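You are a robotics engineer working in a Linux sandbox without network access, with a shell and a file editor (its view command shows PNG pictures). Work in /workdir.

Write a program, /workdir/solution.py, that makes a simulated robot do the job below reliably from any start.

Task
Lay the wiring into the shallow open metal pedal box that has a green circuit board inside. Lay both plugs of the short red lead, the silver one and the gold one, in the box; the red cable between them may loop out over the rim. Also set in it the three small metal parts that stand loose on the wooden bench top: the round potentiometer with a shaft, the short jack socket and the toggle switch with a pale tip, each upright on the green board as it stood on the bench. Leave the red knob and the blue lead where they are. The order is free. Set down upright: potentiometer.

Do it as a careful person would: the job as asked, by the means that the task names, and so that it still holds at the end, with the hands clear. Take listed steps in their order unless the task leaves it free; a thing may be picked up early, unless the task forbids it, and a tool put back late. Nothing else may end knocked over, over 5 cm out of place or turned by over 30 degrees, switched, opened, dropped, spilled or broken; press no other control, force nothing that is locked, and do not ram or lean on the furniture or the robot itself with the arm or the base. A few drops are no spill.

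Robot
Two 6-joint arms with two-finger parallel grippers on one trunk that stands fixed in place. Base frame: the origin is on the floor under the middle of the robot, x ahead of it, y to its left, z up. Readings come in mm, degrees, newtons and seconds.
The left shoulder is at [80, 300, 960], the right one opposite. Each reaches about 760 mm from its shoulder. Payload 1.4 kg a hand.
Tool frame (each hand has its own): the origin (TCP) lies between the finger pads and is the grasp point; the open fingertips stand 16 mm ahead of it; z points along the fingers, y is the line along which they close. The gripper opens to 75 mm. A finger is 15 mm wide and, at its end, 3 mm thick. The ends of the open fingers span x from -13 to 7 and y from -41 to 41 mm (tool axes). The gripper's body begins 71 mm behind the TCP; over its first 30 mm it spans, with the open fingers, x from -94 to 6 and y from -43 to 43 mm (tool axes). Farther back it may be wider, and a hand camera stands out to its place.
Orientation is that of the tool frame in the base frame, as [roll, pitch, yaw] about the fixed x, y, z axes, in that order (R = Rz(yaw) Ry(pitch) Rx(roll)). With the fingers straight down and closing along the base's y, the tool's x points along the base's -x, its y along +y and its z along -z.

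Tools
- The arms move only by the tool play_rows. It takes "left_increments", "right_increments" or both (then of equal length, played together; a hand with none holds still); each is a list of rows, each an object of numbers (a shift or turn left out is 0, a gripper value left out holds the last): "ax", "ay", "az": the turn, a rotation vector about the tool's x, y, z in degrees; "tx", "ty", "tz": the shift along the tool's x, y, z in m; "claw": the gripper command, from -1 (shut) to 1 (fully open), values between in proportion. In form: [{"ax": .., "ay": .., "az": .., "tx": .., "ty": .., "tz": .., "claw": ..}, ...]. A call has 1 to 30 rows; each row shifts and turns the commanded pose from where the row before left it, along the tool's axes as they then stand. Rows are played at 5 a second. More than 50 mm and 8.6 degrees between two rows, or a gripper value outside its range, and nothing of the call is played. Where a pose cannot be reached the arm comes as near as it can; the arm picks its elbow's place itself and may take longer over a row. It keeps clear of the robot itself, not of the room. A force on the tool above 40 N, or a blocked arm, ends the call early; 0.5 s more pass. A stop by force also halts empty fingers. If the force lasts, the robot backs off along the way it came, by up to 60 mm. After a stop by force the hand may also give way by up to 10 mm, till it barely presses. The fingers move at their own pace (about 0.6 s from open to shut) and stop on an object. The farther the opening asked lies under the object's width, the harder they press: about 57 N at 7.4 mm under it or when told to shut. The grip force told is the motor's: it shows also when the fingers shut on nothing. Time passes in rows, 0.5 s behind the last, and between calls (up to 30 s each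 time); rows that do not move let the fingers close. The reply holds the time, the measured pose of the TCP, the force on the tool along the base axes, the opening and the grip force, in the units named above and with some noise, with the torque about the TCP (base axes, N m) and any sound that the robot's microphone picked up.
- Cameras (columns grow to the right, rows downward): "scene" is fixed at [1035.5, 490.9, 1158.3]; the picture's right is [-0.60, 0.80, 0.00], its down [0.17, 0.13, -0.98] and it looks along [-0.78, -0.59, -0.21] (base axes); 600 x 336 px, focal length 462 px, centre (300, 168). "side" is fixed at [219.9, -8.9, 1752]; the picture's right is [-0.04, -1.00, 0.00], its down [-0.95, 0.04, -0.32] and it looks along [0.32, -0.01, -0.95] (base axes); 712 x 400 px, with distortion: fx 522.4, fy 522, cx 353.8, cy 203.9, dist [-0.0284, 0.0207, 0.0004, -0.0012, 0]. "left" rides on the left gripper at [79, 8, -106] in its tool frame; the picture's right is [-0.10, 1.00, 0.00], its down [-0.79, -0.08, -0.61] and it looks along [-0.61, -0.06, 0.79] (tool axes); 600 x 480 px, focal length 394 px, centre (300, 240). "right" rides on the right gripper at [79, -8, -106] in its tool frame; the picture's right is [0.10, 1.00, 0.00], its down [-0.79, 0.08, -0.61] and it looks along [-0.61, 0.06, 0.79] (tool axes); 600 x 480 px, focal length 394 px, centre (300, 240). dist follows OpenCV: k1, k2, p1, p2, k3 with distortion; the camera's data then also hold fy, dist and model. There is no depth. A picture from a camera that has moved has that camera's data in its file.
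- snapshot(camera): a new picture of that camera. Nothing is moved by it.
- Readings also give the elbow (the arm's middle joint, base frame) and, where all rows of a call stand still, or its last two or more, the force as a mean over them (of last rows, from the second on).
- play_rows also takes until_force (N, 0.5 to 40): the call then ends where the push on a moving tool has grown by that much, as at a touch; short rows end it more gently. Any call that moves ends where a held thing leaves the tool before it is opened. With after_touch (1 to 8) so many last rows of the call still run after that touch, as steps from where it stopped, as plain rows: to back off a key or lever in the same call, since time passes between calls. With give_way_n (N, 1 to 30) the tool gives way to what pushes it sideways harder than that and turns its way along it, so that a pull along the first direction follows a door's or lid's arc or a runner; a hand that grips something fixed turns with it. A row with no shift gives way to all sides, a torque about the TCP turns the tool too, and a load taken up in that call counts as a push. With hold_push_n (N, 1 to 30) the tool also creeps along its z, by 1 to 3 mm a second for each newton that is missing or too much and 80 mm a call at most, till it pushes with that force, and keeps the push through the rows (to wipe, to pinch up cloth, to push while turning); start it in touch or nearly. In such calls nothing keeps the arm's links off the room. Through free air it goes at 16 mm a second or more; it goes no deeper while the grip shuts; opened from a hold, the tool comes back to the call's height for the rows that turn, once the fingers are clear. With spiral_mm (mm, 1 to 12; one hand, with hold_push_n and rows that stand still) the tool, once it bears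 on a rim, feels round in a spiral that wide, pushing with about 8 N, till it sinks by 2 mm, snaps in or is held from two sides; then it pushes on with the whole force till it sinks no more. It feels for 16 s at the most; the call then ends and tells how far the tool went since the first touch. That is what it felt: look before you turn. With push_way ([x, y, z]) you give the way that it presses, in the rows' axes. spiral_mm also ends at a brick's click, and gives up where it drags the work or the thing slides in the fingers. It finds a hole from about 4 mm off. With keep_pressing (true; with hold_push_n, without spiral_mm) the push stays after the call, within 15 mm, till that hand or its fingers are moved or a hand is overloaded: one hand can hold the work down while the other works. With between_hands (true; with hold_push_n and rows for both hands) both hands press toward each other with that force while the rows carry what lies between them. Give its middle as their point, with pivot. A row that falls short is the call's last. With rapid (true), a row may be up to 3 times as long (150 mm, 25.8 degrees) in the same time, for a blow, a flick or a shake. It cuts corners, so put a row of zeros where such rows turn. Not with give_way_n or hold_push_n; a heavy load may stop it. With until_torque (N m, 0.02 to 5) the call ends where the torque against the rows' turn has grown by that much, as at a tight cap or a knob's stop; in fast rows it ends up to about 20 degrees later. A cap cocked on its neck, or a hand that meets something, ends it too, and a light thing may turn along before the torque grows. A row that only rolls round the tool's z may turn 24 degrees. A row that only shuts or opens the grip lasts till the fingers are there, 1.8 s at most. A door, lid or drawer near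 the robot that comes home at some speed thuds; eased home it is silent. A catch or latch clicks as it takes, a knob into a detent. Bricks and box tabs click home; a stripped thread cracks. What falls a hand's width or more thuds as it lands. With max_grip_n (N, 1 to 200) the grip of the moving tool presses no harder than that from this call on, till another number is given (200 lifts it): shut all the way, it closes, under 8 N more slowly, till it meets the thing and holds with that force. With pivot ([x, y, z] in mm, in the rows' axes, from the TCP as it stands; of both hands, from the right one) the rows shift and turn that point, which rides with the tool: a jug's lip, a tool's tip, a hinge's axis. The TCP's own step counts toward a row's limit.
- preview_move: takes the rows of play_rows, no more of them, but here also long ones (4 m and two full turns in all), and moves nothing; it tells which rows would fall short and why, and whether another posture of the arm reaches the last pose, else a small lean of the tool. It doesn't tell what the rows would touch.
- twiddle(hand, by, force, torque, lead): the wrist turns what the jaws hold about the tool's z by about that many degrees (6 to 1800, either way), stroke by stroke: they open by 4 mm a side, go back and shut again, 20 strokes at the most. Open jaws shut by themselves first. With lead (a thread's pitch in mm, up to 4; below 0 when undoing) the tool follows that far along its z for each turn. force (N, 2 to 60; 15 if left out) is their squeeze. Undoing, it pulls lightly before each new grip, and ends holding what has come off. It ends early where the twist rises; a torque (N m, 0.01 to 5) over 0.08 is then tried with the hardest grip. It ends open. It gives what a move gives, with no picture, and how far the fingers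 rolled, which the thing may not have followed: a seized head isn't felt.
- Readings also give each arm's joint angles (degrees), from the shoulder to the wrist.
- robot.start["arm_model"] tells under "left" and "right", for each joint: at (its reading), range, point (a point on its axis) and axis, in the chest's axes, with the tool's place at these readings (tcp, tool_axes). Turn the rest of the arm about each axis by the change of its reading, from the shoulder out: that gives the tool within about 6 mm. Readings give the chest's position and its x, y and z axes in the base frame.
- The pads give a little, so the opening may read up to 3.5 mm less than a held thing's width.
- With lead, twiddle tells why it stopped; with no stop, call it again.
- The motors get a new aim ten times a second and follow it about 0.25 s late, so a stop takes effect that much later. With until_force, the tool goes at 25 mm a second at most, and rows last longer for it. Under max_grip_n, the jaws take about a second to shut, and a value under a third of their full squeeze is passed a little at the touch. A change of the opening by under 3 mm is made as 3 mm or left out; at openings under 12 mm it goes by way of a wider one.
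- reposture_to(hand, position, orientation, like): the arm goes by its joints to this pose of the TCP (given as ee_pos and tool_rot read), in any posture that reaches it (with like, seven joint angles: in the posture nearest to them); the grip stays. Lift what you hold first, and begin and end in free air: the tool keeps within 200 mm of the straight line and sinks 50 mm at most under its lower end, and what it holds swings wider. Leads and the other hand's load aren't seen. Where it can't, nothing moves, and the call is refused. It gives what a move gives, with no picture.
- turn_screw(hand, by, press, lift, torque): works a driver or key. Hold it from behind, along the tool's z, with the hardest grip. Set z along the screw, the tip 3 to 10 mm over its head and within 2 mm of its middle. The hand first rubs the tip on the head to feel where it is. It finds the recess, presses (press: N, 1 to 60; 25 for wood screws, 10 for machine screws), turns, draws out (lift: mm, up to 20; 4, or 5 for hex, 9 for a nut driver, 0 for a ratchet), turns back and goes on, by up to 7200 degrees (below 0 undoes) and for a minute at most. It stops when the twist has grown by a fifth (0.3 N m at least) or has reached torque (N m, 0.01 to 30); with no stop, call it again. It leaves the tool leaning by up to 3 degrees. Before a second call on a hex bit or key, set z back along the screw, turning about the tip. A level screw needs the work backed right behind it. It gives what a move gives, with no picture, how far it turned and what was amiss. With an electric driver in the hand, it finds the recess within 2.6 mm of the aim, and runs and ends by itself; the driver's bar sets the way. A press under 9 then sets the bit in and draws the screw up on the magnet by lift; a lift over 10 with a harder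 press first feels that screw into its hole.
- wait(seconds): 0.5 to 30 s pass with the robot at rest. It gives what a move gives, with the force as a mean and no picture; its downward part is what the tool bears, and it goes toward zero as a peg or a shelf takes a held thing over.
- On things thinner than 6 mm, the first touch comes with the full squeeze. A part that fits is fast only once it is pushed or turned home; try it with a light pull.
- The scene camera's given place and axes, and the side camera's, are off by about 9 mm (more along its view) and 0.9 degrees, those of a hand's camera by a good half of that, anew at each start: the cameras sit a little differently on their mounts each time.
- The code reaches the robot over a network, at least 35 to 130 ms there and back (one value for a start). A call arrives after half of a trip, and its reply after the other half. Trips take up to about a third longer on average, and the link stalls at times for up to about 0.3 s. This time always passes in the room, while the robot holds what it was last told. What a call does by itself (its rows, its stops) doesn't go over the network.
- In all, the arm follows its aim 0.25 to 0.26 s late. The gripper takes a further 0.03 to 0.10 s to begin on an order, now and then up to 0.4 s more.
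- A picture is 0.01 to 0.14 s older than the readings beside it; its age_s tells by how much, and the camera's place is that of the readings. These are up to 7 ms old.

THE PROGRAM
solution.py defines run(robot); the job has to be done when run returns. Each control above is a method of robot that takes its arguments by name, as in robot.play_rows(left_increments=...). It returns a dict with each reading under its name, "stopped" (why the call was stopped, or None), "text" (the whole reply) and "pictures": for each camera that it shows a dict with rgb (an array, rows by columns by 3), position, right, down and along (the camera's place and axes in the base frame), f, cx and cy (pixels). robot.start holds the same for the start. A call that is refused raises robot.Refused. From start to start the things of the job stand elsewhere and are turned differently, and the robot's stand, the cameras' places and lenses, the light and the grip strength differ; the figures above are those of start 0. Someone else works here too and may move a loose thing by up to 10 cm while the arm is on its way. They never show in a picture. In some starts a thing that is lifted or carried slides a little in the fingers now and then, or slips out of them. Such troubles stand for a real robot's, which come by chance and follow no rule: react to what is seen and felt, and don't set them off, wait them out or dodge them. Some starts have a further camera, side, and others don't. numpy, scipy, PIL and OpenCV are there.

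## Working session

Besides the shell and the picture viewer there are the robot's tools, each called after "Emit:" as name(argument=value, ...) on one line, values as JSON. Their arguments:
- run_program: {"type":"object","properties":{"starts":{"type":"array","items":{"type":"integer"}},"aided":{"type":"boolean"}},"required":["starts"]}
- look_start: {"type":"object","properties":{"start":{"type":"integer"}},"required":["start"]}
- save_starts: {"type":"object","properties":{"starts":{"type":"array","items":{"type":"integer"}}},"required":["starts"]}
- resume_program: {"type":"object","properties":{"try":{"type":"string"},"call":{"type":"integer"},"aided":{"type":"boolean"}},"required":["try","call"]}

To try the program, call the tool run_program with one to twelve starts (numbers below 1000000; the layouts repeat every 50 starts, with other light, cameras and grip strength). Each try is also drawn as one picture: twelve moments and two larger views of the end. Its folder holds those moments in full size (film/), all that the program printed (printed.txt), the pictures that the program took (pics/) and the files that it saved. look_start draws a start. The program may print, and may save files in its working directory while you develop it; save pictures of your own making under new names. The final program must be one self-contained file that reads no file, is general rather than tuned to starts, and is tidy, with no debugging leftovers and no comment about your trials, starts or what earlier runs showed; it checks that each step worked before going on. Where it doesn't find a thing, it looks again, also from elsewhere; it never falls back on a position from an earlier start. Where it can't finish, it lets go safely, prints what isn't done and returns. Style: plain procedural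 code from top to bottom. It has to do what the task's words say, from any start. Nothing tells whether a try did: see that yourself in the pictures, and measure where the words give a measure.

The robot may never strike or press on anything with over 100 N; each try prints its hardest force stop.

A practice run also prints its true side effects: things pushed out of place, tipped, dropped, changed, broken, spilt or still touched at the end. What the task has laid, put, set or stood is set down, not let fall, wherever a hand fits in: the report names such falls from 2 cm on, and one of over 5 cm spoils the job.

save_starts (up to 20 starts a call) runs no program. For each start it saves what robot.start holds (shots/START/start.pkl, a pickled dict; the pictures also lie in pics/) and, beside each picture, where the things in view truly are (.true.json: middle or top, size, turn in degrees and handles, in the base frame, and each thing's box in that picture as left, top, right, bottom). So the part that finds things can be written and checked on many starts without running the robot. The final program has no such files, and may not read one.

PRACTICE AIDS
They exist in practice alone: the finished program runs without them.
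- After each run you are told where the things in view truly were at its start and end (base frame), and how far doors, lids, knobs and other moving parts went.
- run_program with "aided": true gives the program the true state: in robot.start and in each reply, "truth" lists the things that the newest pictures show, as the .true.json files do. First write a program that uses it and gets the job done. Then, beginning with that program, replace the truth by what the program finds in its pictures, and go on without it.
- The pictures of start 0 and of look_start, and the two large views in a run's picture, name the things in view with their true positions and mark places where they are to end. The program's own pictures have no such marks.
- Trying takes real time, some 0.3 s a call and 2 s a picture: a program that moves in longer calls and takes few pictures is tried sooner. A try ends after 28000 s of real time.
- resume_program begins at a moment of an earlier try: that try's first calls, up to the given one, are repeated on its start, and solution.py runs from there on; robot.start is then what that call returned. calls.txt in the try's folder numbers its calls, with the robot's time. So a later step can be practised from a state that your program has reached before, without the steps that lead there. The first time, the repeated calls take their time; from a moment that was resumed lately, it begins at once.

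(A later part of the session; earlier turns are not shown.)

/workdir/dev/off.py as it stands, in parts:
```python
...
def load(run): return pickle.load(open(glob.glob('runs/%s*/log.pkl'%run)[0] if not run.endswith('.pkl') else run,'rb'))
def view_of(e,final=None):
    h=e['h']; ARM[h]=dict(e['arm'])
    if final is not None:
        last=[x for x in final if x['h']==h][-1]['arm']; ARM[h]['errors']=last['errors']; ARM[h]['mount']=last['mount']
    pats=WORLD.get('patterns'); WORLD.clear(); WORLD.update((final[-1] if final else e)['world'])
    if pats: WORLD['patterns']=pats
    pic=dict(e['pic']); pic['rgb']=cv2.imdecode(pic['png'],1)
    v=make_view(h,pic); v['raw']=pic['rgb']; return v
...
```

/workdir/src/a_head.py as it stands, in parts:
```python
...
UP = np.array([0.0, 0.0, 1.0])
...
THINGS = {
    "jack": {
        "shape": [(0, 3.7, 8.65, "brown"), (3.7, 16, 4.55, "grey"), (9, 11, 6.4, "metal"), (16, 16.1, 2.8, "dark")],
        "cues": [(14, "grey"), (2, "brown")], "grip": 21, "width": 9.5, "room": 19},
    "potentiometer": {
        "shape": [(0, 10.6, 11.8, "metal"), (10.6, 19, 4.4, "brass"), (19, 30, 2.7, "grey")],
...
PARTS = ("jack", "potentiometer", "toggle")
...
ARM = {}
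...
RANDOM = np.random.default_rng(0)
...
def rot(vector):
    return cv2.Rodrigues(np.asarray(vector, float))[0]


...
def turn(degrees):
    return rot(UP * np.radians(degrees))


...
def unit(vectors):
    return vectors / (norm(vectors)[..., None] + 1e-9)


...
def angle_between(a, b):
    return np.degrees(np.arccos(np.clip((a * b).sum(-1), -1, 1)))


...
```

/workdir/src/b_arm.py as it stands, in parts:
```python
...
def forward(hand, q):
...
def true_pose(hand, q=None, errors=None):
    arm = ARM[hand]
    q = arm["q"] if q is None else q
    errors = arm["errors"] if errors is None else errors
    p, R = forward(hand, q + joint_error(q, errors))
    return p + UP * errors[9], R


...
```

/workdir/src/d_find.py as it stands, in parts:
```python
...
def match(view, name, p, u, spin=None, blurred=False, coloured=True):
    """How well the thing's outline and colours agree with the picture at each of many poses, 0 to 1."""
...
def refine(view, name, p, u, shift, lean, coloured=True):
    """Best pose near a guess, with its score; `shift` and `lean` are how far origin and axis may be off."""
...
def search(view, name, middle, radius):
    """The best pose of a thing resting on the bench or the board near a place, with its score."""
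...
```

Emit:
run_program(starts=[30,80], aided=true)

```text
start 30: the program ran to its end; ended at 321 s after 250 calls; force stops 0; side effects: none; picture: runs/021_start30/film.png
truly, at the start (base frame, mm): red lead silver plug middle [513.0, -135.0, 867.0], turned -90.0 degrees; open pedal chassis middle [548.0, -1.0, 880.0], turned -178.0 degrees; red lead gold plug middle [513.0, -195.0, 867.0], turned 90.0 degrees; potentiometer middle [487.0, 159.0, 875.0], turned 132.0 degrees; spare jack middle [680.0, 147.0, 868.0], turned 42.0 degrees; spare toggle middle [604.0, 250.0, 880.0], turned -79.0 degrees; blue lead silver plug middle [513.0, -275.0, 867.0], turned -90.0 degrees; spare knob middle [520.0, 280.0, 867.0], turned 90.0 degrees; blue lead gold plug middle [513.0, -335.0, 867.0], turned 90.0 degrees; rechargeable battery middle [550.0, -455.0, 889.0], turned -90.0 degrees; blue lead middle [625.0, -299.0, 864.0]; rechargeable battery middle [550.0, -485.0, 889.0], turned -90.0 degrees; battery holder middle [550.0, -500.0, 871.0], turned -90.0 degrees; rechargeable battery middle [550.0, -515.0, 889.0], turned -90.0 degrees; red lead middle [625.0, -159.0, 864.0]; rechargeable battery middle [550.0, -545.0, 889.0], turned -90.0 degrees
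truly, at the end (base frame, mm): red lead silver plug middle [563.0, -6.0, 896.0], turned 112.0 degrees; open pedal chassis middle [548.0, -1.0, 880.0], turned -178.0 degrees; red lead gold plug middle [566.0, -30.0, 897.0], turned 64.0 degrees; potentiometer middle [548.0, 22.0, 903.0], turned 122.0 degrees; spare jack middle [535.0, -4.0, 896.0], turned 118.0 degrees; spare toggle middle [511.0, -21.0, 908.0], turned -103.0 degrees; blue lead gold plug middle [513.0, -335.0, 867.0], turned 90.0 degrees; blue lead silver plug middle [513.0, -275.0, 867.0], turned -90.0 degrees; spare knob middle [520.0, 280.0, 867.0], turned 90.0 degrees; rechargeable battery middle [550.0, -455.0, 889.0], turned -90.0 degrees; rechargeable battery middle [550.0, -485.0, 889.0], turned -90.0 degrees; rechargeable battery middle [550.0, -515.0, 889.0], turned -90.0 degrees; battery holder middle [550.0, -500.0, 871.0], turned -90.0 degrees; rechargeable battery middle [550.0, -545.0, 889.0], turned -90.0 degrees; blue lead middle [625.0, -299.0, 864.0]; guitar pickup middle [540.0, -670.0, 869.0], turned -100.0 degrees
truly, parts that move: tuner power switch turns from -12 (shut) to 12 (open) degrees: -12 at the start, -12 to -12 on the way, -12 at the end; guitar volume knob turns from 0 (shut) to 300 (open) degrees: 300 at the start, 300 to 300 on the way, 300 at the end; guitar tone knob turns from 0 (shut) to 300 (open) degrees: 300 at the start, 300 to 300 on the way, 300 at the end
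The jack is in the box.
The potentiometer is in the box.
The toggle is in the box.
The silver plug is in the box.
The gold plug is in the box.

start 80: the program ran to its end; ended at 230 s after 166 calls; force stops 0; side effects: none; picture: runs/021_start80/film.png
truly, at the start (base frame, mm): red lead silver plug middle [513.0, -135.0, 867.0], turned -90.0 degrees; open pedal chassis middle [548.0, -1.0, 880.0], turned -178.0 degrees; red lead gold plug middle [513.0, -195.0, 867.0], turned 90.0 degrees; potentiometer middle [487.0, 159.0, 875.0], turned 132.0 degrees; spare jack middle [680.0, 147.0, 868.0], turned 42.0 degrees; spare toggle middle [604.0, 250.0, 880.0], turned -79.0 degrees; spare knob middle [520.0, 280.0, 867.0], turned 90.0 degrees; blue lead silver plug middle [513.0, -275.0, 867.0], turned -90.0 degrees; blue lead gold plug middle [513.0, -335.0, 867.0], turned 90.0 degrees; blue lead middle [625.0, -299.0, 864.0]; red lead middle [625.0, -159.0, 864.0]; battery tester middle [730.0, -450.0, 901.0], turned -90.0 degrees; guitar lead silver plug middle [731.0, -107.0, 867.0], turned 151.0 degrees; battery tester contact arm middle [754.0, -450.0, 947.0], turned to -0.0 degrees (shut 0.0, open 110.0); top blue cabinet drawer middle [648.0, -300.0, 537.0], slid to 0.0 (shut 0.0, open 315.0)
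truly, at the end (base frame, mm): red lead silver plug middle [562.0, 0.0, 895.0], turned 103.0 degrees; open pedal chassis middle [549.0, -3.0, 880.0], turned -179.0 degrees; red lead gold plug middle [561.0, -32.0, 897.0], turned 71.0 degrees; potentiometer middle [538.0, 10.0, 903.0], turned 123.0 degrees; spare jack middle [560.0, 24.0, 896.0], turned 26.0 degrees; spare toggle middle [512.0, -6.0, 908.0], turned -93.0 degrees; blue lead gold plug middle [513.0, -335.0, 867.0], turned 90.0 degrees; blue lead silver plug middle [513.0, -275.0, 867.0], turned -90.0 degrees; spare knob middle [520.0, 280.0, 867.0], turned 90.0 degrees; rechargeable battery middle [550.0, -455.0, 889.0], turned -90.0 degrees; rechargeable battery middle [550.0, -485.0, 889.0], turned -90.0 degrees; rechargeable battery middle [550.0, -515.0, 889.0], turned -90.0 degrees; battery holder middle [550.0, -500.0, 871.0], turned -90.0 degrees; rechargeable battery middle [550.0, -545.0, 889.0], turned -90.0 degrees; blue lead middle [625.0, -299.0, 864.0]; guitar pickup middle [540.0, -670.0, 869.0], turned -100.0 degrees
truly, parts that move: battery tester contact arm turns from 0 (shut) to 110 (open) degrees: -0 at the start, -0 to -0 on the way, -0 at the end; top blue cabinet drawer slides from 0 (shut) to 315 (open) mm: 0 at the start, 0 to 0 on the way, 0 at the end; tuner power switch turns from -12 (shut) to 12 (open) degrees: -12 at the start, -12 to -12 on the way, -12 at the end; guitar volume knob turns from 0 (shut) to 300 (open) degrees: 300 at the start, 300 to 300 on the way, 300 at the end; guitar sixth string slides from 0 (shut) to 3 (open) mm: -0 at the start, -0 to -0 on the way, -0 at the end; guitar tone knob turns from 0 (shut) to 300 (open) degrees: 300 at the start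, 300 to 300 on the way, 300 at the end; guitar fifth string slides from 0 (shut) to 3 (open) mm: -0 at the start, -0 to -0 on the way, -0 at the end
The jack is in the box.
The potentiometer is in the box.
The toggle is in the box.
The silver plug is in the box.
The gold plug is in the box.
```

```bash
cd /workdir && sed -n 1,75p runs/021_start30/notes.txt | cut -c1-190; echo; grep -E " box |release|grasp " runs/021_start80/notes.txt | cut -c1-150
```

```text
[4] calibrated right 4 5 [-2.6  0.1  1.1] [ 0.  -0.  -0.2 -1.5 -1.4 -1.7  0.   0.1  0.2  0.9  0.4 -0.   0.2] 0.87
[9] calibrated left 4 5 [ 5.6 -0.3  3.8] [-0.2  0.1 -0.1 -1.9 -0.4  1.9  0.1  0.4  0.6  0.4 -0.2  0.8 -0.3] 3.47
[9] ===== jack 44.9 25
[10] survey [560.3 166.3 860. ] toggle [613.3 248.3 859.5] 0.53 | err [-6.8  1.9 -0.5] tilt 0 yaw -79.0
[11] locate toggle 0 [614.3 249.6 858.6] [0. 0. 1.] 0.6 | err [-5.9  3.2 -1.4] tilt 0 yaw -79.0
[11] survey [560.3 166.3 860. ] potentiometer [497.7 159.7 858.2] 0.62 | err [-4.   2.5 -1.8] tilt 0 yaw 132.0
[12] locate potentiometer 0 [496.6 157.3 859.4] [0. 0. 1.] 0.68 | err [-5.2  0.1 -0.6] tilt 0 yaw 132.0
[12] survey [560.3 166.3 860. ] jack [684.4 146.3 859.7] 0.43 | err [-10.2   4.1  -0.3] tilt 0 yaw 42.0
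[13] locate jack 0 [689.5 146.6 859.1] [0. 0. 1.] 0.49 | err [-5.1  4.3 -0.9] tilt 0 yaw 42.0
[14] locate jack 25 [690.  142.6 859.8] [0. 0. 1.] 0.57 | err [-4.6  0.4 -0.2] tilt 0 yaw 42.0
[14] layout 6.7 [572.1  22.5 887.5] 0
[14] grasp jack tilt 40 46 az -14 w 31.5
[15] track jack [ 3.   2.3 -0.9] 0.49 | err [-1.6  2.7 -1.1] tilt 0 yaw 42.0
[15] at grasp [-0.2  0.6 -1. ]
[16] track jack [ 2.9 -2.3 -1.1] 0.38 | err [ 1.2  0.4 -2.2] tilt 0 yaw 42.0
[16] at grasp [ 0.1  0.2 -2.6]
[17] track jack [-2.  -1.5  0.9] 0.38 | err [-0.7 -1.1 -1.4] tilt 0 yaw 42.0
[17] at grasp [ 0.  -0.2  6.5]
[18] track jack [ 1.2 -1.   0.1] 0.4 | err [ 0.4 -2.1 -1.2] tilt 0 yaw 42.0
[18] closed 7.8 [14.2 -0.  28. ]
[19] load jack 1 [-3.   0.9 -2.4] [0. 0. 1.] 2 0.39 7.8 | err [-1.3 -3.1 -0.3] tilt 2 yaw 32.0
[19] load jack 3 [ -4.5 -17.8  -4.6] [ 0.2 -0.1  1. ] 14 0.58 7.8 | err [ -1.3 -22.8  -2.8] tilt 2 yaw 32.0
[19] box 43 True [-1.4  0.2  0.6] [ 0.   0.2 -0.3]
[20] load jack 1 [-3.7 -5.1 -3.9] [ 0.  -0.1  1. ] 4 0.28 7.8 | err [ -2.6 -26.9  -5.5] tilt 14 yaw 29.0
[20] load jack 3 [ -4.9 -14.7 -17. ] [-0.  -0.2  1. ] 10 0.56 7.8 | err [ -4.2 -37.5 -18.7] tilt 14 yaw 29.0
[20] box 20 True [-4.  10.7  3.1] [ 4.7  1.8 -6. ]
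[21] load jack 1 [-5.7 -2.9 -7.4] [-0.  -0.1  1. ] 8 0.55 7.8 | err [-11.9 -43.4 -20.1] tilt 17 yaw 29.0
[21] box 28 True [ 5.1 -2.8 -1.3] [0.7 0.5 1.1]
[21] release jack tilt 59 az -35 miss 9
[21] touched [ 0.6 -0.5  0.7]
[22] load jack 1 [-0.9  0.3 -1.6] [ 0.  -0.2  1. ] 6 0.5 7.8 | err [-13.4 -43.3 -22.7] tilt 16 yaw 29.0
[22]    truth | err [-14.5 -41.3 -20.5] tilt 16 yaw 29.0
[23] box 61 True [ 1.2 -1.7  0.2] [0.5 0.  0.4]
[23] inspect jack 0 None 0 
[24] box 64 True [0.8 0.2 0.2] [ 0.8 -0.2  0.2]
[24] inspect jack 25 None 0 
[25] box 54 True [ 0.8  1.2 -0.2] [ 0.   0.  -0.3]
[25] inspect jack -25 None 0 
[26] box 73 True [-2.6  0.4  0.5] [ 0.3 -0.   0.1]
[26] inspect jack 0 None 0 
[26] ===== jack 109.4 81
[27] locate jack 0 [586.6  58.3 860.2] [0. 0. 1.] 0.59 | err [0.6 1.2 0.2] tilt 0 yaw 53.0
[27] layout 6.4 [521.8 -20.2 887.5] 0
[27] grasp jack tilt 36 46 az -81 w 31.5
[28] track jack [ 2.3 -2.5 -1.1] 0.58 | err [ 2.9 -1.3 -1. ] tilt 0 yaw 53.0
[28] at grasp [-0.  -0.  -0.3]
[29] track jack [-1.3 -3.6 -1. ] 0.41 | err [ 1.6 -5.  -2. ] tilt 0 yaw 53.0
[29] at grasp [-0.5 -0.8  0.8]
[30] track jack [-1.4  1.5  1.5] 0.4 | err [ 0.2 -3.5 -0.5] tilt 0 yaw 53.0
[30] at grasp [-0.8 -0.2  0.4]
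[31] track jack [ 1.5  1.7 -0.2] 0.4 | err [ 1.7 -1.8 -0.7] tilt 0 yaw 53.0
[31] closed 7.8 [12.  0. 22.]
[32] load jack 1 [0.3 0.8 0.5] [ 0. -0.  1.] 4 0.39 7.8 | err [-0.3 -2.6  0.2] tilt 1 yaw 102.0
[32] load jack 3 [-20.  -14.9  -5. ] [ 0.1 -0.2  1. ] 13 0.61 7.8 | err [-19.8 -19.3  -5.4] tilt 1 yaw 102.0
[32] box 39 True [ 1.4 -3.1  1.1] [ 0.2 -0.4  0.6]
[33] load jack 1 [  2.1   2.2 -13.7] [ 0.1 -0.   1. ] 7 0.58 7.8 | err [-17.  -12.6 -18.6] tilt 14 yaw 101.0
[33] box 25 False [-2.1  4.7  2.3] [ 4.2  0.9 -2. ]
[34] box 29 True [2.5 1.5 1.4] [ 1.7  0.9 -0.1]
[35] load jack 1 [-0.3 -5.4 -1.3] [ 0.1 -0.   1. ] 2 0.66 7.8 | err [-16.1 -18.3 -21.4] tilt 14 yaw 104.0
[35] box 41 True [-1.   1.9  2. ] [ 0.9  0.5 -0.9]
[35] release jack tilt 58 az -35 miss 7
[35] touched [0.5 0.1 1.4]
[36] load jack 1 [-1.8 -3.   2.2] [ 0.1 -0.   1. ] 0 0.64 7.8 | err [-15.5 -22.4 -19.7] tilt 13 yaw 104.0
[36]    truth | err [-16.5 -18.9 -22.5] tilt 13 yaw 104.0
[37] box 53 True [ 2.1  1.6 -0.2] [ 0.4 -0.1  0.6]
[37] inspect jack 0 None 0 
[38] box 57 True [-0.4 -1.3  0.3] [ 0.2 -0.1 -0. ]
[38] inspect jack 25 None 0 
[39] box 48 True [ 0.7  0.5 -0.4] [-0.2  0.1 -0.4]
[39] inspect jack -25 [-0.4 -2.8 -0.3] 0.1 | err [-23.8 -16.6  -0.8] tilt 0 yaw 118.0
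[40] box 67 True [-2.6  0.5  0.5] [ 0.3 -0.1  0.2]
[40] inspect jack 0 None 0 
[40] ===== jack 162.9 129
[41] locate jack 0 [546.3  -9.1 887.1] [0. 0. 1.] 0.4 | err [ 1.  -2.9 -0.9] tilt 0 yaw 118.0
[42] locate jack 25 [546.4  -8.  887.3] [0. 0. 1.] 0.43 | err [ 1.1 -1.8 -0.7] tilt 0 yaw 118.0

[13] grasp jack tilt 40 46 az -14 w 31.5
[14] at grasp [ 0.2 -1.   0.9]
[15] at grasp [-0.4  0.1  1.1]
[17] box 47 True [-1.3  1.2  0.7] [-0.  -0.1 -0.2]
[17] release jack tilt 50 az -24 miss 2
[19] box 65 True [ 0.7 -2.1 -0.1] [0.1 0.1 0.1]
[20] grasp potentiometer tilt 36 36 az -18 w 28
[21] at grasp [ 1.  -0.2  0.4]
[23] box 42 True [ 0.6  0.3 -0.3] [ 0.2 -0.   0.3]
[23] release potentiometer tilt 34 az -31 miss 1
[25] box 63 True [-0.3 -0.1 -0.3] [ 0.1  0.1 -0.3]
[26] grasp toggle tilt 36 36 az -5 w 29.5
[27] at grasp [0.9 0.3 0.4]
[29] box 49 True [ 0.3 -0.1  0.3] [ 0.  -0.2  0.2]
[30] box 36 True [-0.4  0.5  1.3] [ 0.2 -0.5  0.5]
[30] release toggle tilt 46 az -30 miss 1
[32] box 48 True [ 1.4  2.  -1. ] [-0.   0.1 -0.3]
[35] grasp silver plug tilt 38 38 az -1 w 37
[36] at grasp [ 0.4 -0.6 -0.9]
[38] box 36 True [-0.9  1.2  1.2] [ 0.4 -0.3 -0.2]
[38] release silver plug tilt 40 az 13 miss 3
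[40] box 48 True [ 0.1 -3.1  1.2] [-0.3 -0.1 -0.1]
[41] box 37 True [-1.1 -0.1  2.2] [0.7 0.4 0.5]
[42] grasp gold plug tilt 34 34 az 32 w 37
[43] grasp gold plug tilt 34 34 az 28 w 37
[44] at grasp [0.9 0.3 0.5]
[46] box 26 True [1.2 2.5 1.3] [-0.  -0.4 -0.4]
[46] release gold plug tilt 34 az 14 miss 3
[48] box 38 True [-1.5 -0.9  2.6] [-1.3  0.3 -0.5]
[49] box 27 False [ 0.8 -3.6  3.9] [0.5 1.  0.5]
```

```bash
cd /workdir && grep -H -E " load .* 3 \[" runs/01[4-9]*/notes.txt runs/02*/notes.txt | sed 's#runs/##; s#/notes.txt##' | cut -c1-170 | head -60; grep -h -E " load .* 1 \[" runs/01[5-9]*/notes.txt | wc -l
```

```text
014_start1:[31] load toggle 3 [-0.1  2.5  3.6] [ 0.  -0.1  1. ] 5 0.33 | err [-1.7  1.3  0.2] tilt 2 yaw -168.0
014_start4:[32] load toggle 3 [-4.9  2.5  4. ] [ 0.1 -0.   1. ] 7 0.24 | err [-3.5  1.   0.1] tilt 3 yaw -69.0
015_start1:[40] load jack 3 [1.6 1.5 1.1] [-0. -0.  1.] 2 0.37 | err [0.5 2.7 0.8] tilt 1 yaw 72.0
015_start1:[44] load jack 3 [ 1.5  0.6 -1.7] [0. 0. 1.] 2 0.36 | err [ 1.6  2.7 -0.2] tilt 1 yaw 72.0
019_start25:[83] load toggle 3 [ 8.1 14.5 -7. ] [ 0.1 -0.   1. ] 7 0.42 6.6 | err [14.7 15.8  3.1] tilt 2 yaw 146.0
019_start25:[84] load toggle 3 [-5.8 -1.5 -4.6] [ 0.1 -0.1  1. ] 5 0.33 6.6 | err [ 9.2 10.   0.3] tilt 6 yaw 146.0
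019_start25:[85] load toggle 3 [-0.8 -2.6 -4.3] [ 0.  -0.1  1. ] 3 0.32 6.6 | err [14.  10.9 -1.1] tilt 6 yaw 146.0
019_start52:[24] load jack 3 [-12.5 -21.    6.8] [ 0.3 -0.   1. ] 15 0.68 7.8 | err [-10.2 -21.3   5.3] tilt 2 yaw 59.0
021_start30:[19] load jack 3 [ -4.5 -17.8  -4.6] [ 0.2 -0.1  1. ] 14 0.58 7.8 | err [ -1.3 -22.8  -2.8] tilt 2 yaw 32.0
021_start30:[20] load jack 3 [ -4.9 -14.7 -17. ] [-0.  -0.2  1. ] 10 0.56 7.8 | err [ -4.2 -37.5 -18.7] tilt 14 yaw 29.0
021_start30:[32] load jack 3 [-20.  -14.9  -5. ] [ 0.1 -0.2  1. ] 13 0.61 7.8 | err [-19.8 -19.3  -5.4] tilt 1 yaw 102.0
300
```

```bash
cd /workdir && cat dev/show.py; python dev/show.py 021_start30 4 400 15 16 17 18 19 20 21 22 28 29 31 32
```

```text
# show.py run cols size idx...   (crops around the fingertips for low views, around the box for inspections)
exec(open('/workdir/dev/off.py').read())
L=load(sys.argv[1]); cols=int(sys.argv[2]); size=int(sys.argv[3]); ims=[]
for a in sys.argv[4:]:
    half=None
    if ':' in a: a,half=a.split(':'); half=int(half)
    e=L[int(a)]; v=view_of(e); p,R=true_pose(e['h'],v['q'])
    if half==0: im=cv2.resize(v['raw'][::-1,::-1,::-1],(size,size))
    elif 'inspect_box' in e['tag'] or 'calibrate' in e['tag']: im=crop(v,WORLD['box'][0]+UP*30,half or 150,size)
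    elif 'look_at' in e['tag']: im=crop(v,v['eye']+v['R']@R.T.dot(R)@np.linalg.inv(v['axes'])@[-0.34,0,0.94]*200,half or 200,size)
    else: im=crop(v,p+R@[0,0,8]-UP*12,half or 130,size)
    ims.append(label(im,'%s %s t%.0f'%(a,e['tag'][1] if e['tag'][1]!='look_at' else e['tag'][2],e['t'])))
sheet(ims,cols)
```

View /workdir/m.png

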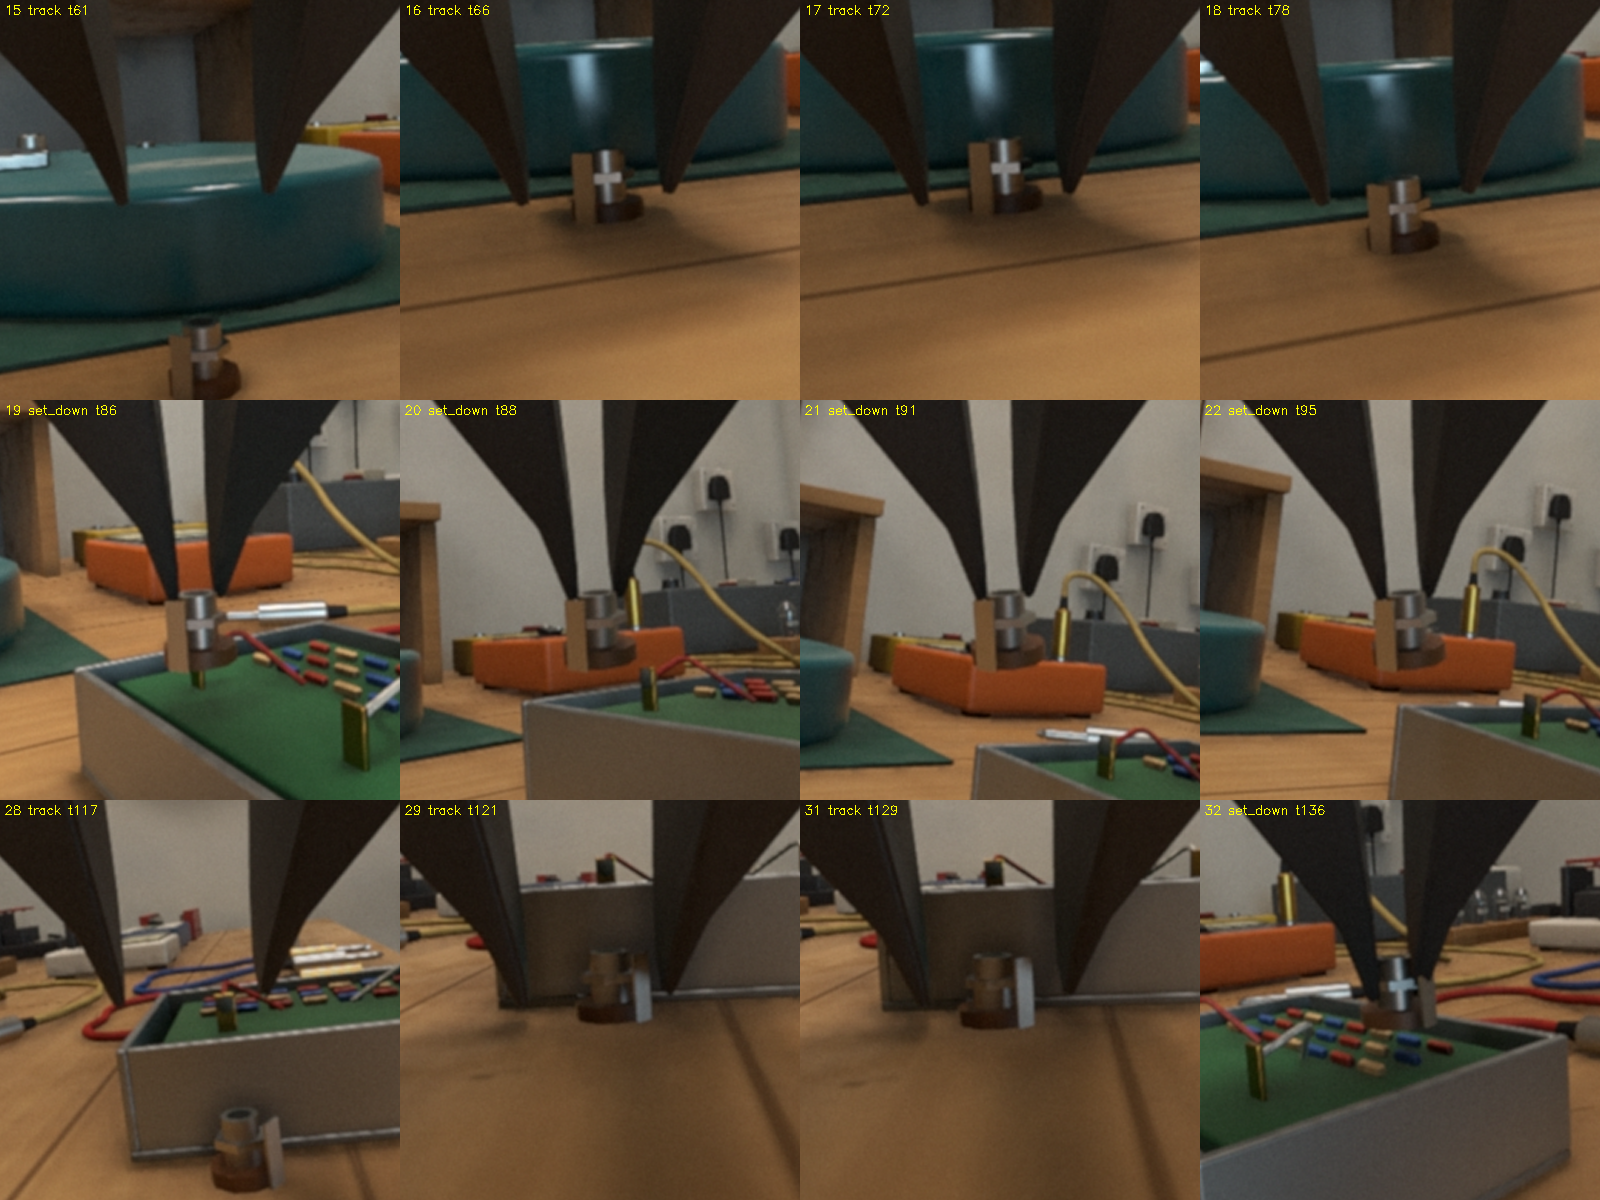

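```bash
cd /workdir && cat > dev/t21.py <<'E'
exec(open('/workdir/dev/off.py').read())
from multiprocessing import Pool
NAMES={'jack':'spare jack','potentiometer':'potentiometer','toggle':'spare toggle','silver plug':'red lead silver plug','gold plug':'red lead gold plug'}
def note(*a): pass
def err(*a): return ''
def truth(e,name):
    T={t['name']:t for t in e['truth'] or []}; t=T.get(NAMES[name]); b=e['box']
    if t is None or b is None: return None
    bp,R=e['world']['box']; return bp+R@turn(-b['yaw'])@(np.array(t['centre'])-b['centre']+[0,0,20]),t.get('tilt')
def refine2(view,name,p,u,shift,lean,coloured,pivot):
    scale = np.r_[shift, np.radians(lean)]
    middle, spread, spin = np.zeros(6), np.eye(6), None
    for step in range(12):
        tries = middle + RANDOM.normal(size=(400 if step < 2 else 150, 6)) @ spread.T
        tries[0] = middle
        us=unit(u + tries[:, 3:] * scale[3:]); ps = p + tries[:, :3] * scale[:3]+pivot*(u-us)
        if step > 1:
            spins = np.radians(np.arange(0, 180, 3))
            spin = np.full(len(ps), spins[match(view, name, ps[[0] * 60], us[[0] * 60], spins, step < 5, False).argmax()])
        scores = match(view, name, ps, us, spin, step < 4, coloured and step < 4)
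        order = np.argsort(0.004 * (tries ** 2).sum(1) - scores)
        best = tries[order[:20]]
        spread = np.linalg.cholesky((best - middle).T @ (best - middle) / 20 + 1e-3 * np.eye(6))
        middle = best[:8].mean(0)
    return ps[order[0]], us[order[0]], match(view, name, ps, us, spin, False, coloured)[order[0]]
def work(f):
    L=pickle.load(open(f,'rb')); out=[]
    for i,e in enumerate(L):
        if 'set_down' in e['tag'] and 'set_down' not in L[i-1]['tag'] and e['arm'].get('load'):
            name,o,a=e['arm']['load']; tr=truth(e,name)
            if tr is None: continue
            v=view_of(e); p,R=true_pose(e['h'],v['q']); on=dict(v,eye=(v['eye']-p)@R,R=R.T@v['R'])
            g=THINGS[name]['grip']; m={'jack':8,'potentiometer':15,'toggle':20}.get(name,-12)
            res=[(o,a,0)]
            s,u,sc=refine(v,name,p+R@o,R@a,np.full(3,2.5),np.full(3,4),False); res.append(((s-p)@R,u@R,sc))
            res.append(refine2(on,name,o,a,(2,1,2),(6,2,6),False,g))
            res.append(refine2(on,name,o,a,(2,1,2),(6,2,6),True,g))
            # pretend the prior is 5 mm too high and 12 degrees off
            a2=rot([0,np.radians(12)*RANDOM.choice([-1,1]),0])@a; o2=o+g*(a-a2)+5*R[2]
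            res.append(refine2(on,name,o2,a2,(2,1,2),(6,2,6),False,g))
            res.append(refine2(on,name,o2,a2,(2,1,2),(6,2,6),True,g))
            out.append((name,f.split('/')[1],i,[np.r_[p+R@(x+m*y)-tr[0],angle_between(R@y,UP)-tr[1] if name in PARTS else angle_between(y,a),z,x[1]+g*y[1]] for x,y,z in res]))
    return out
fs=sorted(glob.glob('runs/01[5-9]*/log.pkl')+glob.glob('runs/02*/log.pkl'))
with Pool(os.cpu_count()) as P: R=sum(P.map(work,fs),[])
pickle.dump(R,open('/tmp/t21.pkl','wb'))
for name in THINGS:
    A=np.array([r[3] for r in R if r[0]==name]); print(name,len(A))
    for k,l in enumerate(('prior','old','plane','plane+col','off','off+col')):
        h=np.hypot(A[:,k,0],A[:,k,1]); print('  %-10s horiz %4.1f/%4.1f  z mean %4.1f sd %4.1f  tilt %4.1f/%4.1f score med %.2f min %.2f  y %4.1f/%4.1f'%(l,h.mean(),h.max(),A[:,k,2].mean(),A[:,k,2].std(),abs(A[:,k,3]).mean(),abs(A[:,k,3]).max(),np.median(A[:,k,4]),A[:,k,4].min(),abs(A[:,k,5]).mean(),abs(A[:,k,5]).max()))
E
nproc; time OMP_NUM_THREADS=1 python dev/t21.py
```

```text
2
jack 33
  prior      horiz  3.7/26.7  z mean  6.9 sd 15.4  tilt  3.8/107.4 score med 0.00 min 0.00  y  0.0/ 0.0
  old        horiz  4.3/34.2  z mean  6.1 sd 15.0  tilt  4.3/104.4 score med 0.54 min 0.00  y  1.4/ 9.7
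  plane      horiz  3.9/26.6  z mean  6.5 sd 15.3  tilt  5.1/107.5 score med 0.54 min 0.00  y  0.5/ 1.8
  plane+col  horiz  4.0/26.7  z mean  6.5 sd 15.3  tilt  5.0/107.5 score med 0.50 min 0.00  y  0.4/ 1.1
  off        horiz  5.0/25.1  z mean 11.0 sd 16.7  tilt 10.7/88.5 score med 0.39 min 0.00  y  0.4/ 1.5
  off+col    horiz  4.1/25.1  z mean  9.7 sd 17.2  tilt  7.5/89.3 score med 0.46 min 0.00  y  0.4/ 1.1
potentiometer 27
  prior      horiz  7.8/60.9  z mean  8.3 sd 16.9  tilt 12.1/113.5 score med 0.00 min 0.00  y  0.0/ 0.0
  old        horiz  8.0/59.7  z mean  7.7 sd 16.8  tilt 11.8/103.0 score med 0.55 min 0.07  y  0.7/ 2.6
  plane      horiz  8.4/67.6  z mean  7.6 sd 16.4  tilt 12.1/105.6 score med 0.55 min 0.11  y  0.6/ 1.9
  plane+col  horiz  8.4/61.0  z mean  7.8 sd 16.7  tilt 12.3/108.1 score med 0.52 min 0.01  y  0.6/ 2.3
  off        horiz  9.0/68.1  z mean 10.1 sd 19.3  tilt 13.5/102.4 score med 0.53 min 0.08  y  0.5/ 1.7
  off+col    horiz  9.4/68.1  z mean 10.2 sd 18.5  tilt 14.7/107.9 score med 0.50 min 0.00  y  0.5/ 1.5
toggle 29
  prior      horiz  6.0/50.3  z mean  6.9 sd 17.0  tilt  6.8/88.8 score med 0.00 min 0.00  y  0.0/ 0.0
  old        horiz  6.9/49.5  z mean  6.2 sd 16.5  tilt  7.6/86.9 score med 0.54 min 0.17  y  0.9/10.3
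  plane      horiz  6.0/49.1  z mean  6.8 sd 16.5  tilt  9.0/85.2 score med 0.56 min 0.15  y  0.5/ 2.4
  plane+col  horiz  6.4/49.0  z mean  6.8 sd 16.6  tilt  8.2/83.8 score med 0.37 min 0.03  y  0.5/ 1.4
  off        horiz  7.5/49.3  z mean  9.5 sd 17.3  tilt 14.2/79.9 score med 0.45 min 0.12  y  0.4/ 1.6
  off+col    horiz  6.3/44.6  z mean  8.5 sd 18.7  tilt  9.8/73.5 score med 0.36 min 0.02  y  0.5/ 1.4
silver plug 31
  prior      horiz  4.3/15.6  z mean  6.8 sd 13.5  tilt  0.0/ 0.0 score med 0.00 min 0.00  y  0.0/ 0.0
  old        horiz  4.3/15.3  z mean  7.3 sd 13.6  tilt  2.0/10.8 score med 0.57 min 0.18  y  1.1/ 4.5
  plane      horiz  3.9/15.1  z mean  6.9 sd 12.9  tilt  1.0/ 5.6 score med 0.58 min 0.00  y  0.5/ 1.5
  plane+col  horiz  3.8/15.0  z mean  7.0 sd 13.1  tilt  1.3/ 6.0 score med 0.41 min 0.00  y  0.6/ 3.2
  off        horiz  4.1/13.8  z mean 11.3 sd 15.4  tilt  7.7/16.3 score med 0.39 min 0.00  y  0.8/ 2.7
  off+col    horiz  4.4/14.5  z mean 11.8 sd 15.0  tilt  8.5/23.1 score med 0.37 min 0.00  y  0.8/ 2.9
gold plug 29
  prior      horiz  2.6/ 7.6  z mean  4.6 sd 11.8  tilt  0.0/ 0.0 score med 0.00 min 0.00  y  0.0/ 0.0
  old        horiz  2.9/12.3  z mean  4.9 sd 11.2  tilt  2.4/12.7 score med 0.65 min 0.18  y  1.4/ 7.2
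  plane      horiz  2.6/ 6.8  z mean  4.8 sd 10.9  tilt  1.6/ 5.6 score med 0.65 min 0.12  y  0.7/ 2.4
  plane+col  horiz  2.5/ 5.1  z mean  4.8 sd 11.1  tilt  1.6/ 5.1 score med 0.46 min 0.00  y  0.5/ 1.8
  off        horiz  2.4/ 5.4  z mean  6.5 sd 12.1  tilt  7.8/28.3 score med 0.60 min 0.14  y  0.7/ 2.5
  off+col    horiz  2.4/ 4.4  z mean  6.9 sd 12.7  tilt  5.9/28.0 score med 0.41 min 0.00  y  0.6/ 2.6
real	0m19.616s
user	0m34.596s
sys	0m1.340s
```

```bash
cd /workdir && python - <<'E'
exec(open('/workdir/dev/off.py').read())
P=pickle.load(open('runs/021_start30/plays.pkl','rb')); L=load('021_start30'); ARM['left']=L[17]['arm']
for x in P:
    if L[15]['n']<=x['n']<=L[18]['n']+1:
        f=lambda q: forward('left',q)[0]
        print(x['n'],x['who'][:2],len(x['cmd']),'read0',f(x['q0']),'cmd0-read0',f(x['c0'])-f(x['q0']),'cmd-read0',f(x['cmd'][-1])-f(x['q0']),'moved',f(x['q1'])-f(x['q0']),'lead',np.round(np.degrees(x['cmd'][-1]-x['q1']),2).tolist())
print(np.degrees(x['q1']))
E
grep -h "at grasp" runs/01[5-9]*/notes.txt runs/02*/notes.txt | sed 's/.*\[\(.*\)\]/\1/' | awk '{z=$3; if (z>2||z<-2) n++; t++} END {print n, t}'
```

```text
38 ['run_through', 'glide'] 9 read0 [679.  150.6 915.4] cmd0-read0 [ 0.3  0.3 -8.6] cmd-read0 [  0.    3.4 -42. ] moved [  0.3   1.7 -33.5] lead [0.23, -0.88, -0.12, -0.04, -0.41, -0.33]
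39 ['settle', 'pick_up'] 1 read0 [679.3 152.3 881.9] cmd0-read0 [-0.3  1.7 -8.5] cmd-read0 [ -0.5   2.2 -12.7] moved [ 1.  -0.2  0.3] lead [0.26, -0.86, 0.77, -0.62, -0.43, -0.37]
40 ['settle', 'pick_up'] 1 read0 [680.3 152.1 882.2] cmd0-read0 [ -1.5   2.4 -13. ] cmd-read0 [ -2.2   3.  -17.1] moved [-0.8  0.6 -5. ] lead [0.27, -0.76, 0.8, -0.65, -0.43, -0.37]
41 ['settle', 'pick_up'] 1 read0 [679.5 152.7 877.2] cmd0-read0 [ -1.4   2.4 -12.1] cmd-read0 [ -1.8   2.6 -13.2] moved [-0.7  1.  -2.6] lead [0.19, -0.67, 0.75, -0.71, -0.36, -0.38]
43 ['run_through', 'glide'] 1 read0 [678.8 153.7 874.6] cmd0-read0 [ -1.1   1.6 -10.6] cmd-read0 [ 2.7 -3.5 -2.3] moved [ 1.4 -2.6  2.1] lead [-0.06, -1.15, -1.36, 0.51, -0.02, -0.21]
44 ['settle', 'pick_up'] 1 read0 [680.2 151.1 876.7] cmd0-read0 [ 1.3 -0.9 -4.4] cmd-read0 [ 2.5 -1.1 -5.9] moved [ 1.9 -0.5  1.2] lead [-0.05, -1.15, -0.86, 0.21, -0.02, -0.22]
45 ['settle', 'pick_up'] 1 read0 [682.1 150.6 877.9] cmd0-read0 [ 0.6 -0.6 -7.1] cmd-read0 [ 0.4 -0.5 -9.5] moved [ 1.  -0.3  0.6] lead [-0.06, -1.11, -0.27, -0.04, 0.07, -0.16]
46 ['settle', 'pick_up'] 1 read0 [683.1 150.3 878.5] cmd0-read0 [ -0.6  -0.2 -10.1] cmd-read0 [ -1.5   0.1 -12.9] moved [ 0.1  0.2 -0.8] lead [-0.06, -0.9, 0.54, -0.54, 0.0, -0.23]
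47 ['settle', 'pick_up'] 1 read0 [683.2 150.5 877.7] cmd0-read0 [ -1.6  -0.1 -12.1] cmd-read0 [ -2.5   0.  -14.3] moved [-1.6  0.  -5.7] lead [-0.04, -0.83, -0.01, -0.13, 0.05, -0.17]
48 ['settle', 'pick_up'] 1 read0 [681.6 150.5 872. ] cmd0-read0 [-0.9  0.  -8.6] cmd-read0 [-0.7  0.2 -6.9] moved [ 0.2  0.4 -0.2] lead [-0.05, -0.65, -0.06, -0.0, -0.02, -0.23]
49 ['settle', 'pick_up'] 1 read0 [681.8 150.9 871.8] cmd0-read0 [-0.9 -0.2 -6.7] cmd-read0 [-0.9 -0.3 -4.8] moved [ 0.1 -0.   0.1] lead [-0.06, -0.59, -0.34, 0.35, -0.01, -0.22]
51 ['run_through', 'glide'] 1 read0 [681.9 150.9 871.9] cmd0-read0 [-1.  -0.3 -4.9] cmd-read0 [-2.2 -2.3  2.2] moved [-0.4 -1.1  0.5] lead [-0.24, -0.12, -0.88, 1.29, 0.39, 0.08]
52 ['settle', 'pick_up'] 1 read0 [681.5 149.8 872.4] cmd0-read0 [-1.8 -1.2  1.7] cmd-read0 [-2.9 -1.6  3.8] moved [-0.2 -0.3 -0.1] lead [-0.27, 0.29, -0.61, 1.42, 0.41, 0.1]
53 ['settle', 'pick_up'] 1 read0 [681.3 149.5 872.3] cmd0-read0 [-2.7 -1.3  3.9] cmd-read0 [-3.7 -1.5  6. ] moved [-0.9  0.2  0. ] lead [-0.31, 0.6, -0.4, 1.32, 0.43, 0.14]
54 ['settle', 'pick_up'] 1 read0 [680.4 149.7 872.3] cmd0-read0 [-2.8 -1.7  6. ] cmd-read0 [-3.2 -2.   8.2] moved [-1.4  0.1  0.9] lead [-0.32, 0.58, -0.57, 1.17, 0.43, 0.16]
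55 ['settle', 'pick_up'] 1 read0 [679.  149.8 873.2] cmd0-read0 [-1.8 -2.1  7.3] cmd-read0 [-1.2 -2.5  8.9] moved [-1.3 -0.3 -0.7] lead [-0.28, 0.26, -1.53, 1.52, 0.39, 0.14]
56 ['settle', 'pick_up'] 1 read0 [677.7 149.5 872.5] cmd0-read0 [ 0.1 -2.2  9.6] cmd-read0 [ 1.6 -2.3 11.7] moved [0.8 0.8 6. ] lead [-0.36, -0.07, -1.23, 0.78, 0.44, 0.2]
57 ['settle', 'pick_up'] 1 read0 [678.5 150.3 878.5] cmd0-read0 [ 0.8 -3.1  5.7] cmd-read0 [ 1.7 -3.9  3.6] moved [ 1.4 -1.2  3.5] lead [-0.34, -0.47, -0.94, 0.5, 0.51, 0.24]
59 ['set_fingers', 'pick_up'] 3 read0 [679.9 149.1 882. ] cmd0-read0 [ 0.3 -2.7  0.1] cmd-read0 [ 0.3 -2.7  0.1] moved [ 1.6 -0.8  3.2] lead [-0.28, -0.33, -0.16, 0.26, 0.38, 0.18]
[-16.4 105.4  96.5  75.7   4.5   7.9]
14 185
```

```bash
cd /workdir && sed -i "s/if 'set_down' in e\['tag'\] and 'set_down' not in L\[i-1\]\['tag'\]/if e['tag'][1]=='set_down' and L[i-1]['tag'][1]!='set_down'/" dev/t21.py && OMP_NUM_THREADS=1 python dev/t21.py; python - <<'E'
import glob,re,numpy as np
np.set_printoptions(precision=1,suppress=True,linewidth=200)
rows={}
for f in sorted(glob.glob('/workdir/runs/01[5-9]*/notes.txt')+glob.glob('/workdir/runs/02*/notes.txt')):
    L=open(f).read().split('\n'); vec=lambda s,k=1: np.array(re.findall(r'\[([^\]]*)\]',s)[k].split(),float)
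    for i,l in enumerate(L):
        if 'at grasp' in l and ' track ' in L[i+1] and 'at grasp' not in L[i-2]:
            name=re.search(r'track (.*?) \[',L[i+1]).group(1)
            e=vec(L[i+1],2) if 'err' in L[i+1] else np.full(3,np.nan)
            rows.setdefault(name,[]).append(np.r_[vec(l),vec(L[i+1]),e])
for n,A in rows.items():
    A=np.array(A); m=A[:,3:6]-A[:,:3]
    print(n,len(A),'hand z',np.percentile(A[:,2],[0,10,50,90,100]),'miss horiz',np.percentile(np.hypot(*m[:,:2].T),[50,80,90,100]),'miss z',np.percentile(m[:,2],[0,10,50,90,100]))
    print('    err before',np.nanmedian(np.hypot(*(A[:,6:8]-A[:,3:5]).T)),'after',np.nanmedian(np.hypot(*A[:,6:8].T)))
E
```

```text
jack 27
  prior      horiz  2.9/ 8.0  z mean -0.1 sd  1.8  tilt  0.3/ 1.4 score med 0.00 min 0.00  y  0.0/ 0.0
  old        horiz  2.8/ 7.3  z mean -0.7 sd  0.7  tilt  0.7/ 2.0 score med 0.57 min 0.39  y  0.4/ 1.6
  plane      horiz  3.0/10.9  z mean -0.4 sd  1.5  tilt  1.6/22.3 score med 0.55 min 0.27  y  0.4/ 1.2
  plane+col  horiz  3.0/10.3  z mean -0.3 sd  1.5  tilt  1.7/22.4 score med 0.53 min 0.09  y  0.5/ 1.1
  off        horiz  3.6/ 8.3  z mean  3.4 sd  4.5  tilt  5.5/25.4 score med 0.41 min 0.26  y  0.4/ 1.1
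  off+col    horiz  3.0/ 8.9  z mean  1.9 sd  4.2  tilt  2.7/11.5 score med 0.50 min 0.04  y  0.4/ 1.0
potentiometer 21
  prior      horiz  2.9/ 8.4  z mean -0.4 sd  1.2  tilt  0.4/ 0.9 score med 0.00 min 0.00  y  0.0/ 0.0
  old        horiz  3.3/ 9.4  z mean -0.7 sd  0.8  tilt  1.1/ 3.8 score med 0.58 min 0.47  y  0.5/ 1.2
  plane      horiz  3.2/ 9.3  z mean -0.7 sd  0.8  tilt  1.2/ 3.8 score med 0.57 min 0.47  y  0.5/ 1.2
  plane+col  horiz  3.2/ 9.4  z mean -0.7 sd  0.7  tilt  1.1/ 3.5 score med 0.54 min 0.37  y  0.5/ 1.2
  off        horiz  3.1/ 9.5  z mean  0.1 sd  2.4  tilt  2.5/18.2 score med 0.56 min 0.18  y  0.4/ 1.2
  off+col    horiz  3.5/ 9.8  z mean  0.6 sd  2.9  tilt  4.0/17.1 score med 0.51 min 0.00  y  0.4/ 1.1
toggle 24
  prior      horiz  3.3/ 8.7  z mean -0.4 sd  2.8  tilt  0.6/ 1.6 score med 0.00 min 0.00  y  0.0/ 0.0
  old        horiz  4.2/10.0  z mean -1.1 sd  0.7  tilt  0.8/ 2.5 score med 0.57 min 0.47  y  0.6/ 1.5
  plane      horiz  3.7/ 7.6  z mean -0.7 sd  0.8  tilt  2.3/11.2 score med 0.58 min 0.47  y  0.5/ 1.5
  plane+col  horiz  3.9/ 9.9  z mean -0.8 sd  0.7  tilt  2.0/11.5 score med 0.43 min 0.31  y  0.5/ 1.4
  off        horiz  4.8/11.6  z mean  2.1 sd  4.5  tilt  9.0/24.1 score med 0.52 min 0.23  y  0.4/ 1.0
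  off+col    horiz  3.7/ 9.4  z mean  0.5 sd  3.5  tilt  4.4/15.6 score med 0.41 min 0.13  y  0.4/ 1.4
silver plug 25
  prior      horiz  3.8/15.6  z mean  0.6 sd  1.0  tilt  0.0/ 0.0 score med 0.00 min 0.00  y  0.0/ 0.0
  old        horiz  3.4/15.3  z mean  1.0 sd  0.7  tilt  0.9/ 4.1 score med 0.58 min 0.50  y  0.6/ 1.5
  plane      horiz  3.3/15.1  z mean  1.0 sd  0.7  tilt  0.9/ 4.2 score med 0.58 min 0.50  y  0.6/ 1.5
  plane+col  horiz  3.3/15.0  z mean  0.9 sd  0.7  tilt  0.9/ 4.4 score med 0.44 min 0.32  y  0.6/ 1.5
  off        horiz  3.6/13.8  z mean  4.2 sd  4.5  tilt  6.3/15.7 score med 0.45 min 0.29  y  0.6/ 1.6
  off+col    horiz  3.9/14.5  z mean  4.9 sd  4.5  tilt  7.5/23.1 score med 0.38 min 0.16  y  0.5/ 1.0
gold plug 24
  prior      horiz  2.5/ 7.6  z mean -0.3 sd  1.4  tilt  0.0/ 0.0 score med 0.00 min 0.00  y  0.0/ 0.0
  old        horiz  2.4/ 5.3  z mean  0.3 sd  0.9  tilt  1.3/ 5.6 score med 0.66 min 0.51  y  0.6/ 2.3
  plane      horiz  2.3/ 5.6  z mean  0.3 sd  0.9  tilt  1.3/ 5.6 score med 0.66 min 0.51  y  0.6/ 2.4
  plane+col  horiz  2.3/ 5.1  z mean  0.3 sd  0.9  tilt  1.3/ 4.3 score med 0.46 min 0.33  y  0.6/ 1.8
  off        horiz  2.3/ 4.4  z mean  2.0 sd  2.6  tilt  5.8/16.9 score med 0.61 min 0.29  y  0.6/ 1.4
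  off+col    horiz  2.1/ 4.4  z mean  1.1 sd  2.1  tilt  2.8/12.8 score med 0.46 min 0.21  y  0.5/ 1.5
jack 34 hand z [-1.6 -1.1 -0.2  0.8  1.6] miss horiz [1.4 2.7 3.5 4.2] miss z [-2.5 -1.7 -0.9  0.3  1.1]
    err before 3.2654187545351467 after 2.575716061523965
potentiometer 28 hand z [-2.7 -1.1  0.1  0.8  1.1] miss horiz [1.  2.2 2.5 2.8] miss z [-2.1 -1.6 -0.6  0.9  2.5]
    err before 2.672993482069309 after 2.386198891838764
toggle 29 hand z [-1.1 -0.9  0.1  1.   1.7] miss horiz [1.7 2.5 2.8 3.7] miss z [-3.2 -2.  -0.2  1.4  3.3]
    err before 3.5510561809129406 after 3.361547262794322
silver plug 33 hand z [-1.2 -1.   0.2  1.1  5.9] miss horiz [1.  1.9 2.4 3.9] miss z [-7.3 -1.8 -0.8  0.6  4.5]
    err before 2.9832867780352594 after 2.5495097567963922
gold plug 37 hand z [-1.  -0.2  0.9 16.  26.6] miss horiz [1.6 6.4 8.5 9.3] miss z [-28.5 -16.6  -1.5   0.1   0.5]
    err before 2.4758836806279896 after 2.5079872407968904
```

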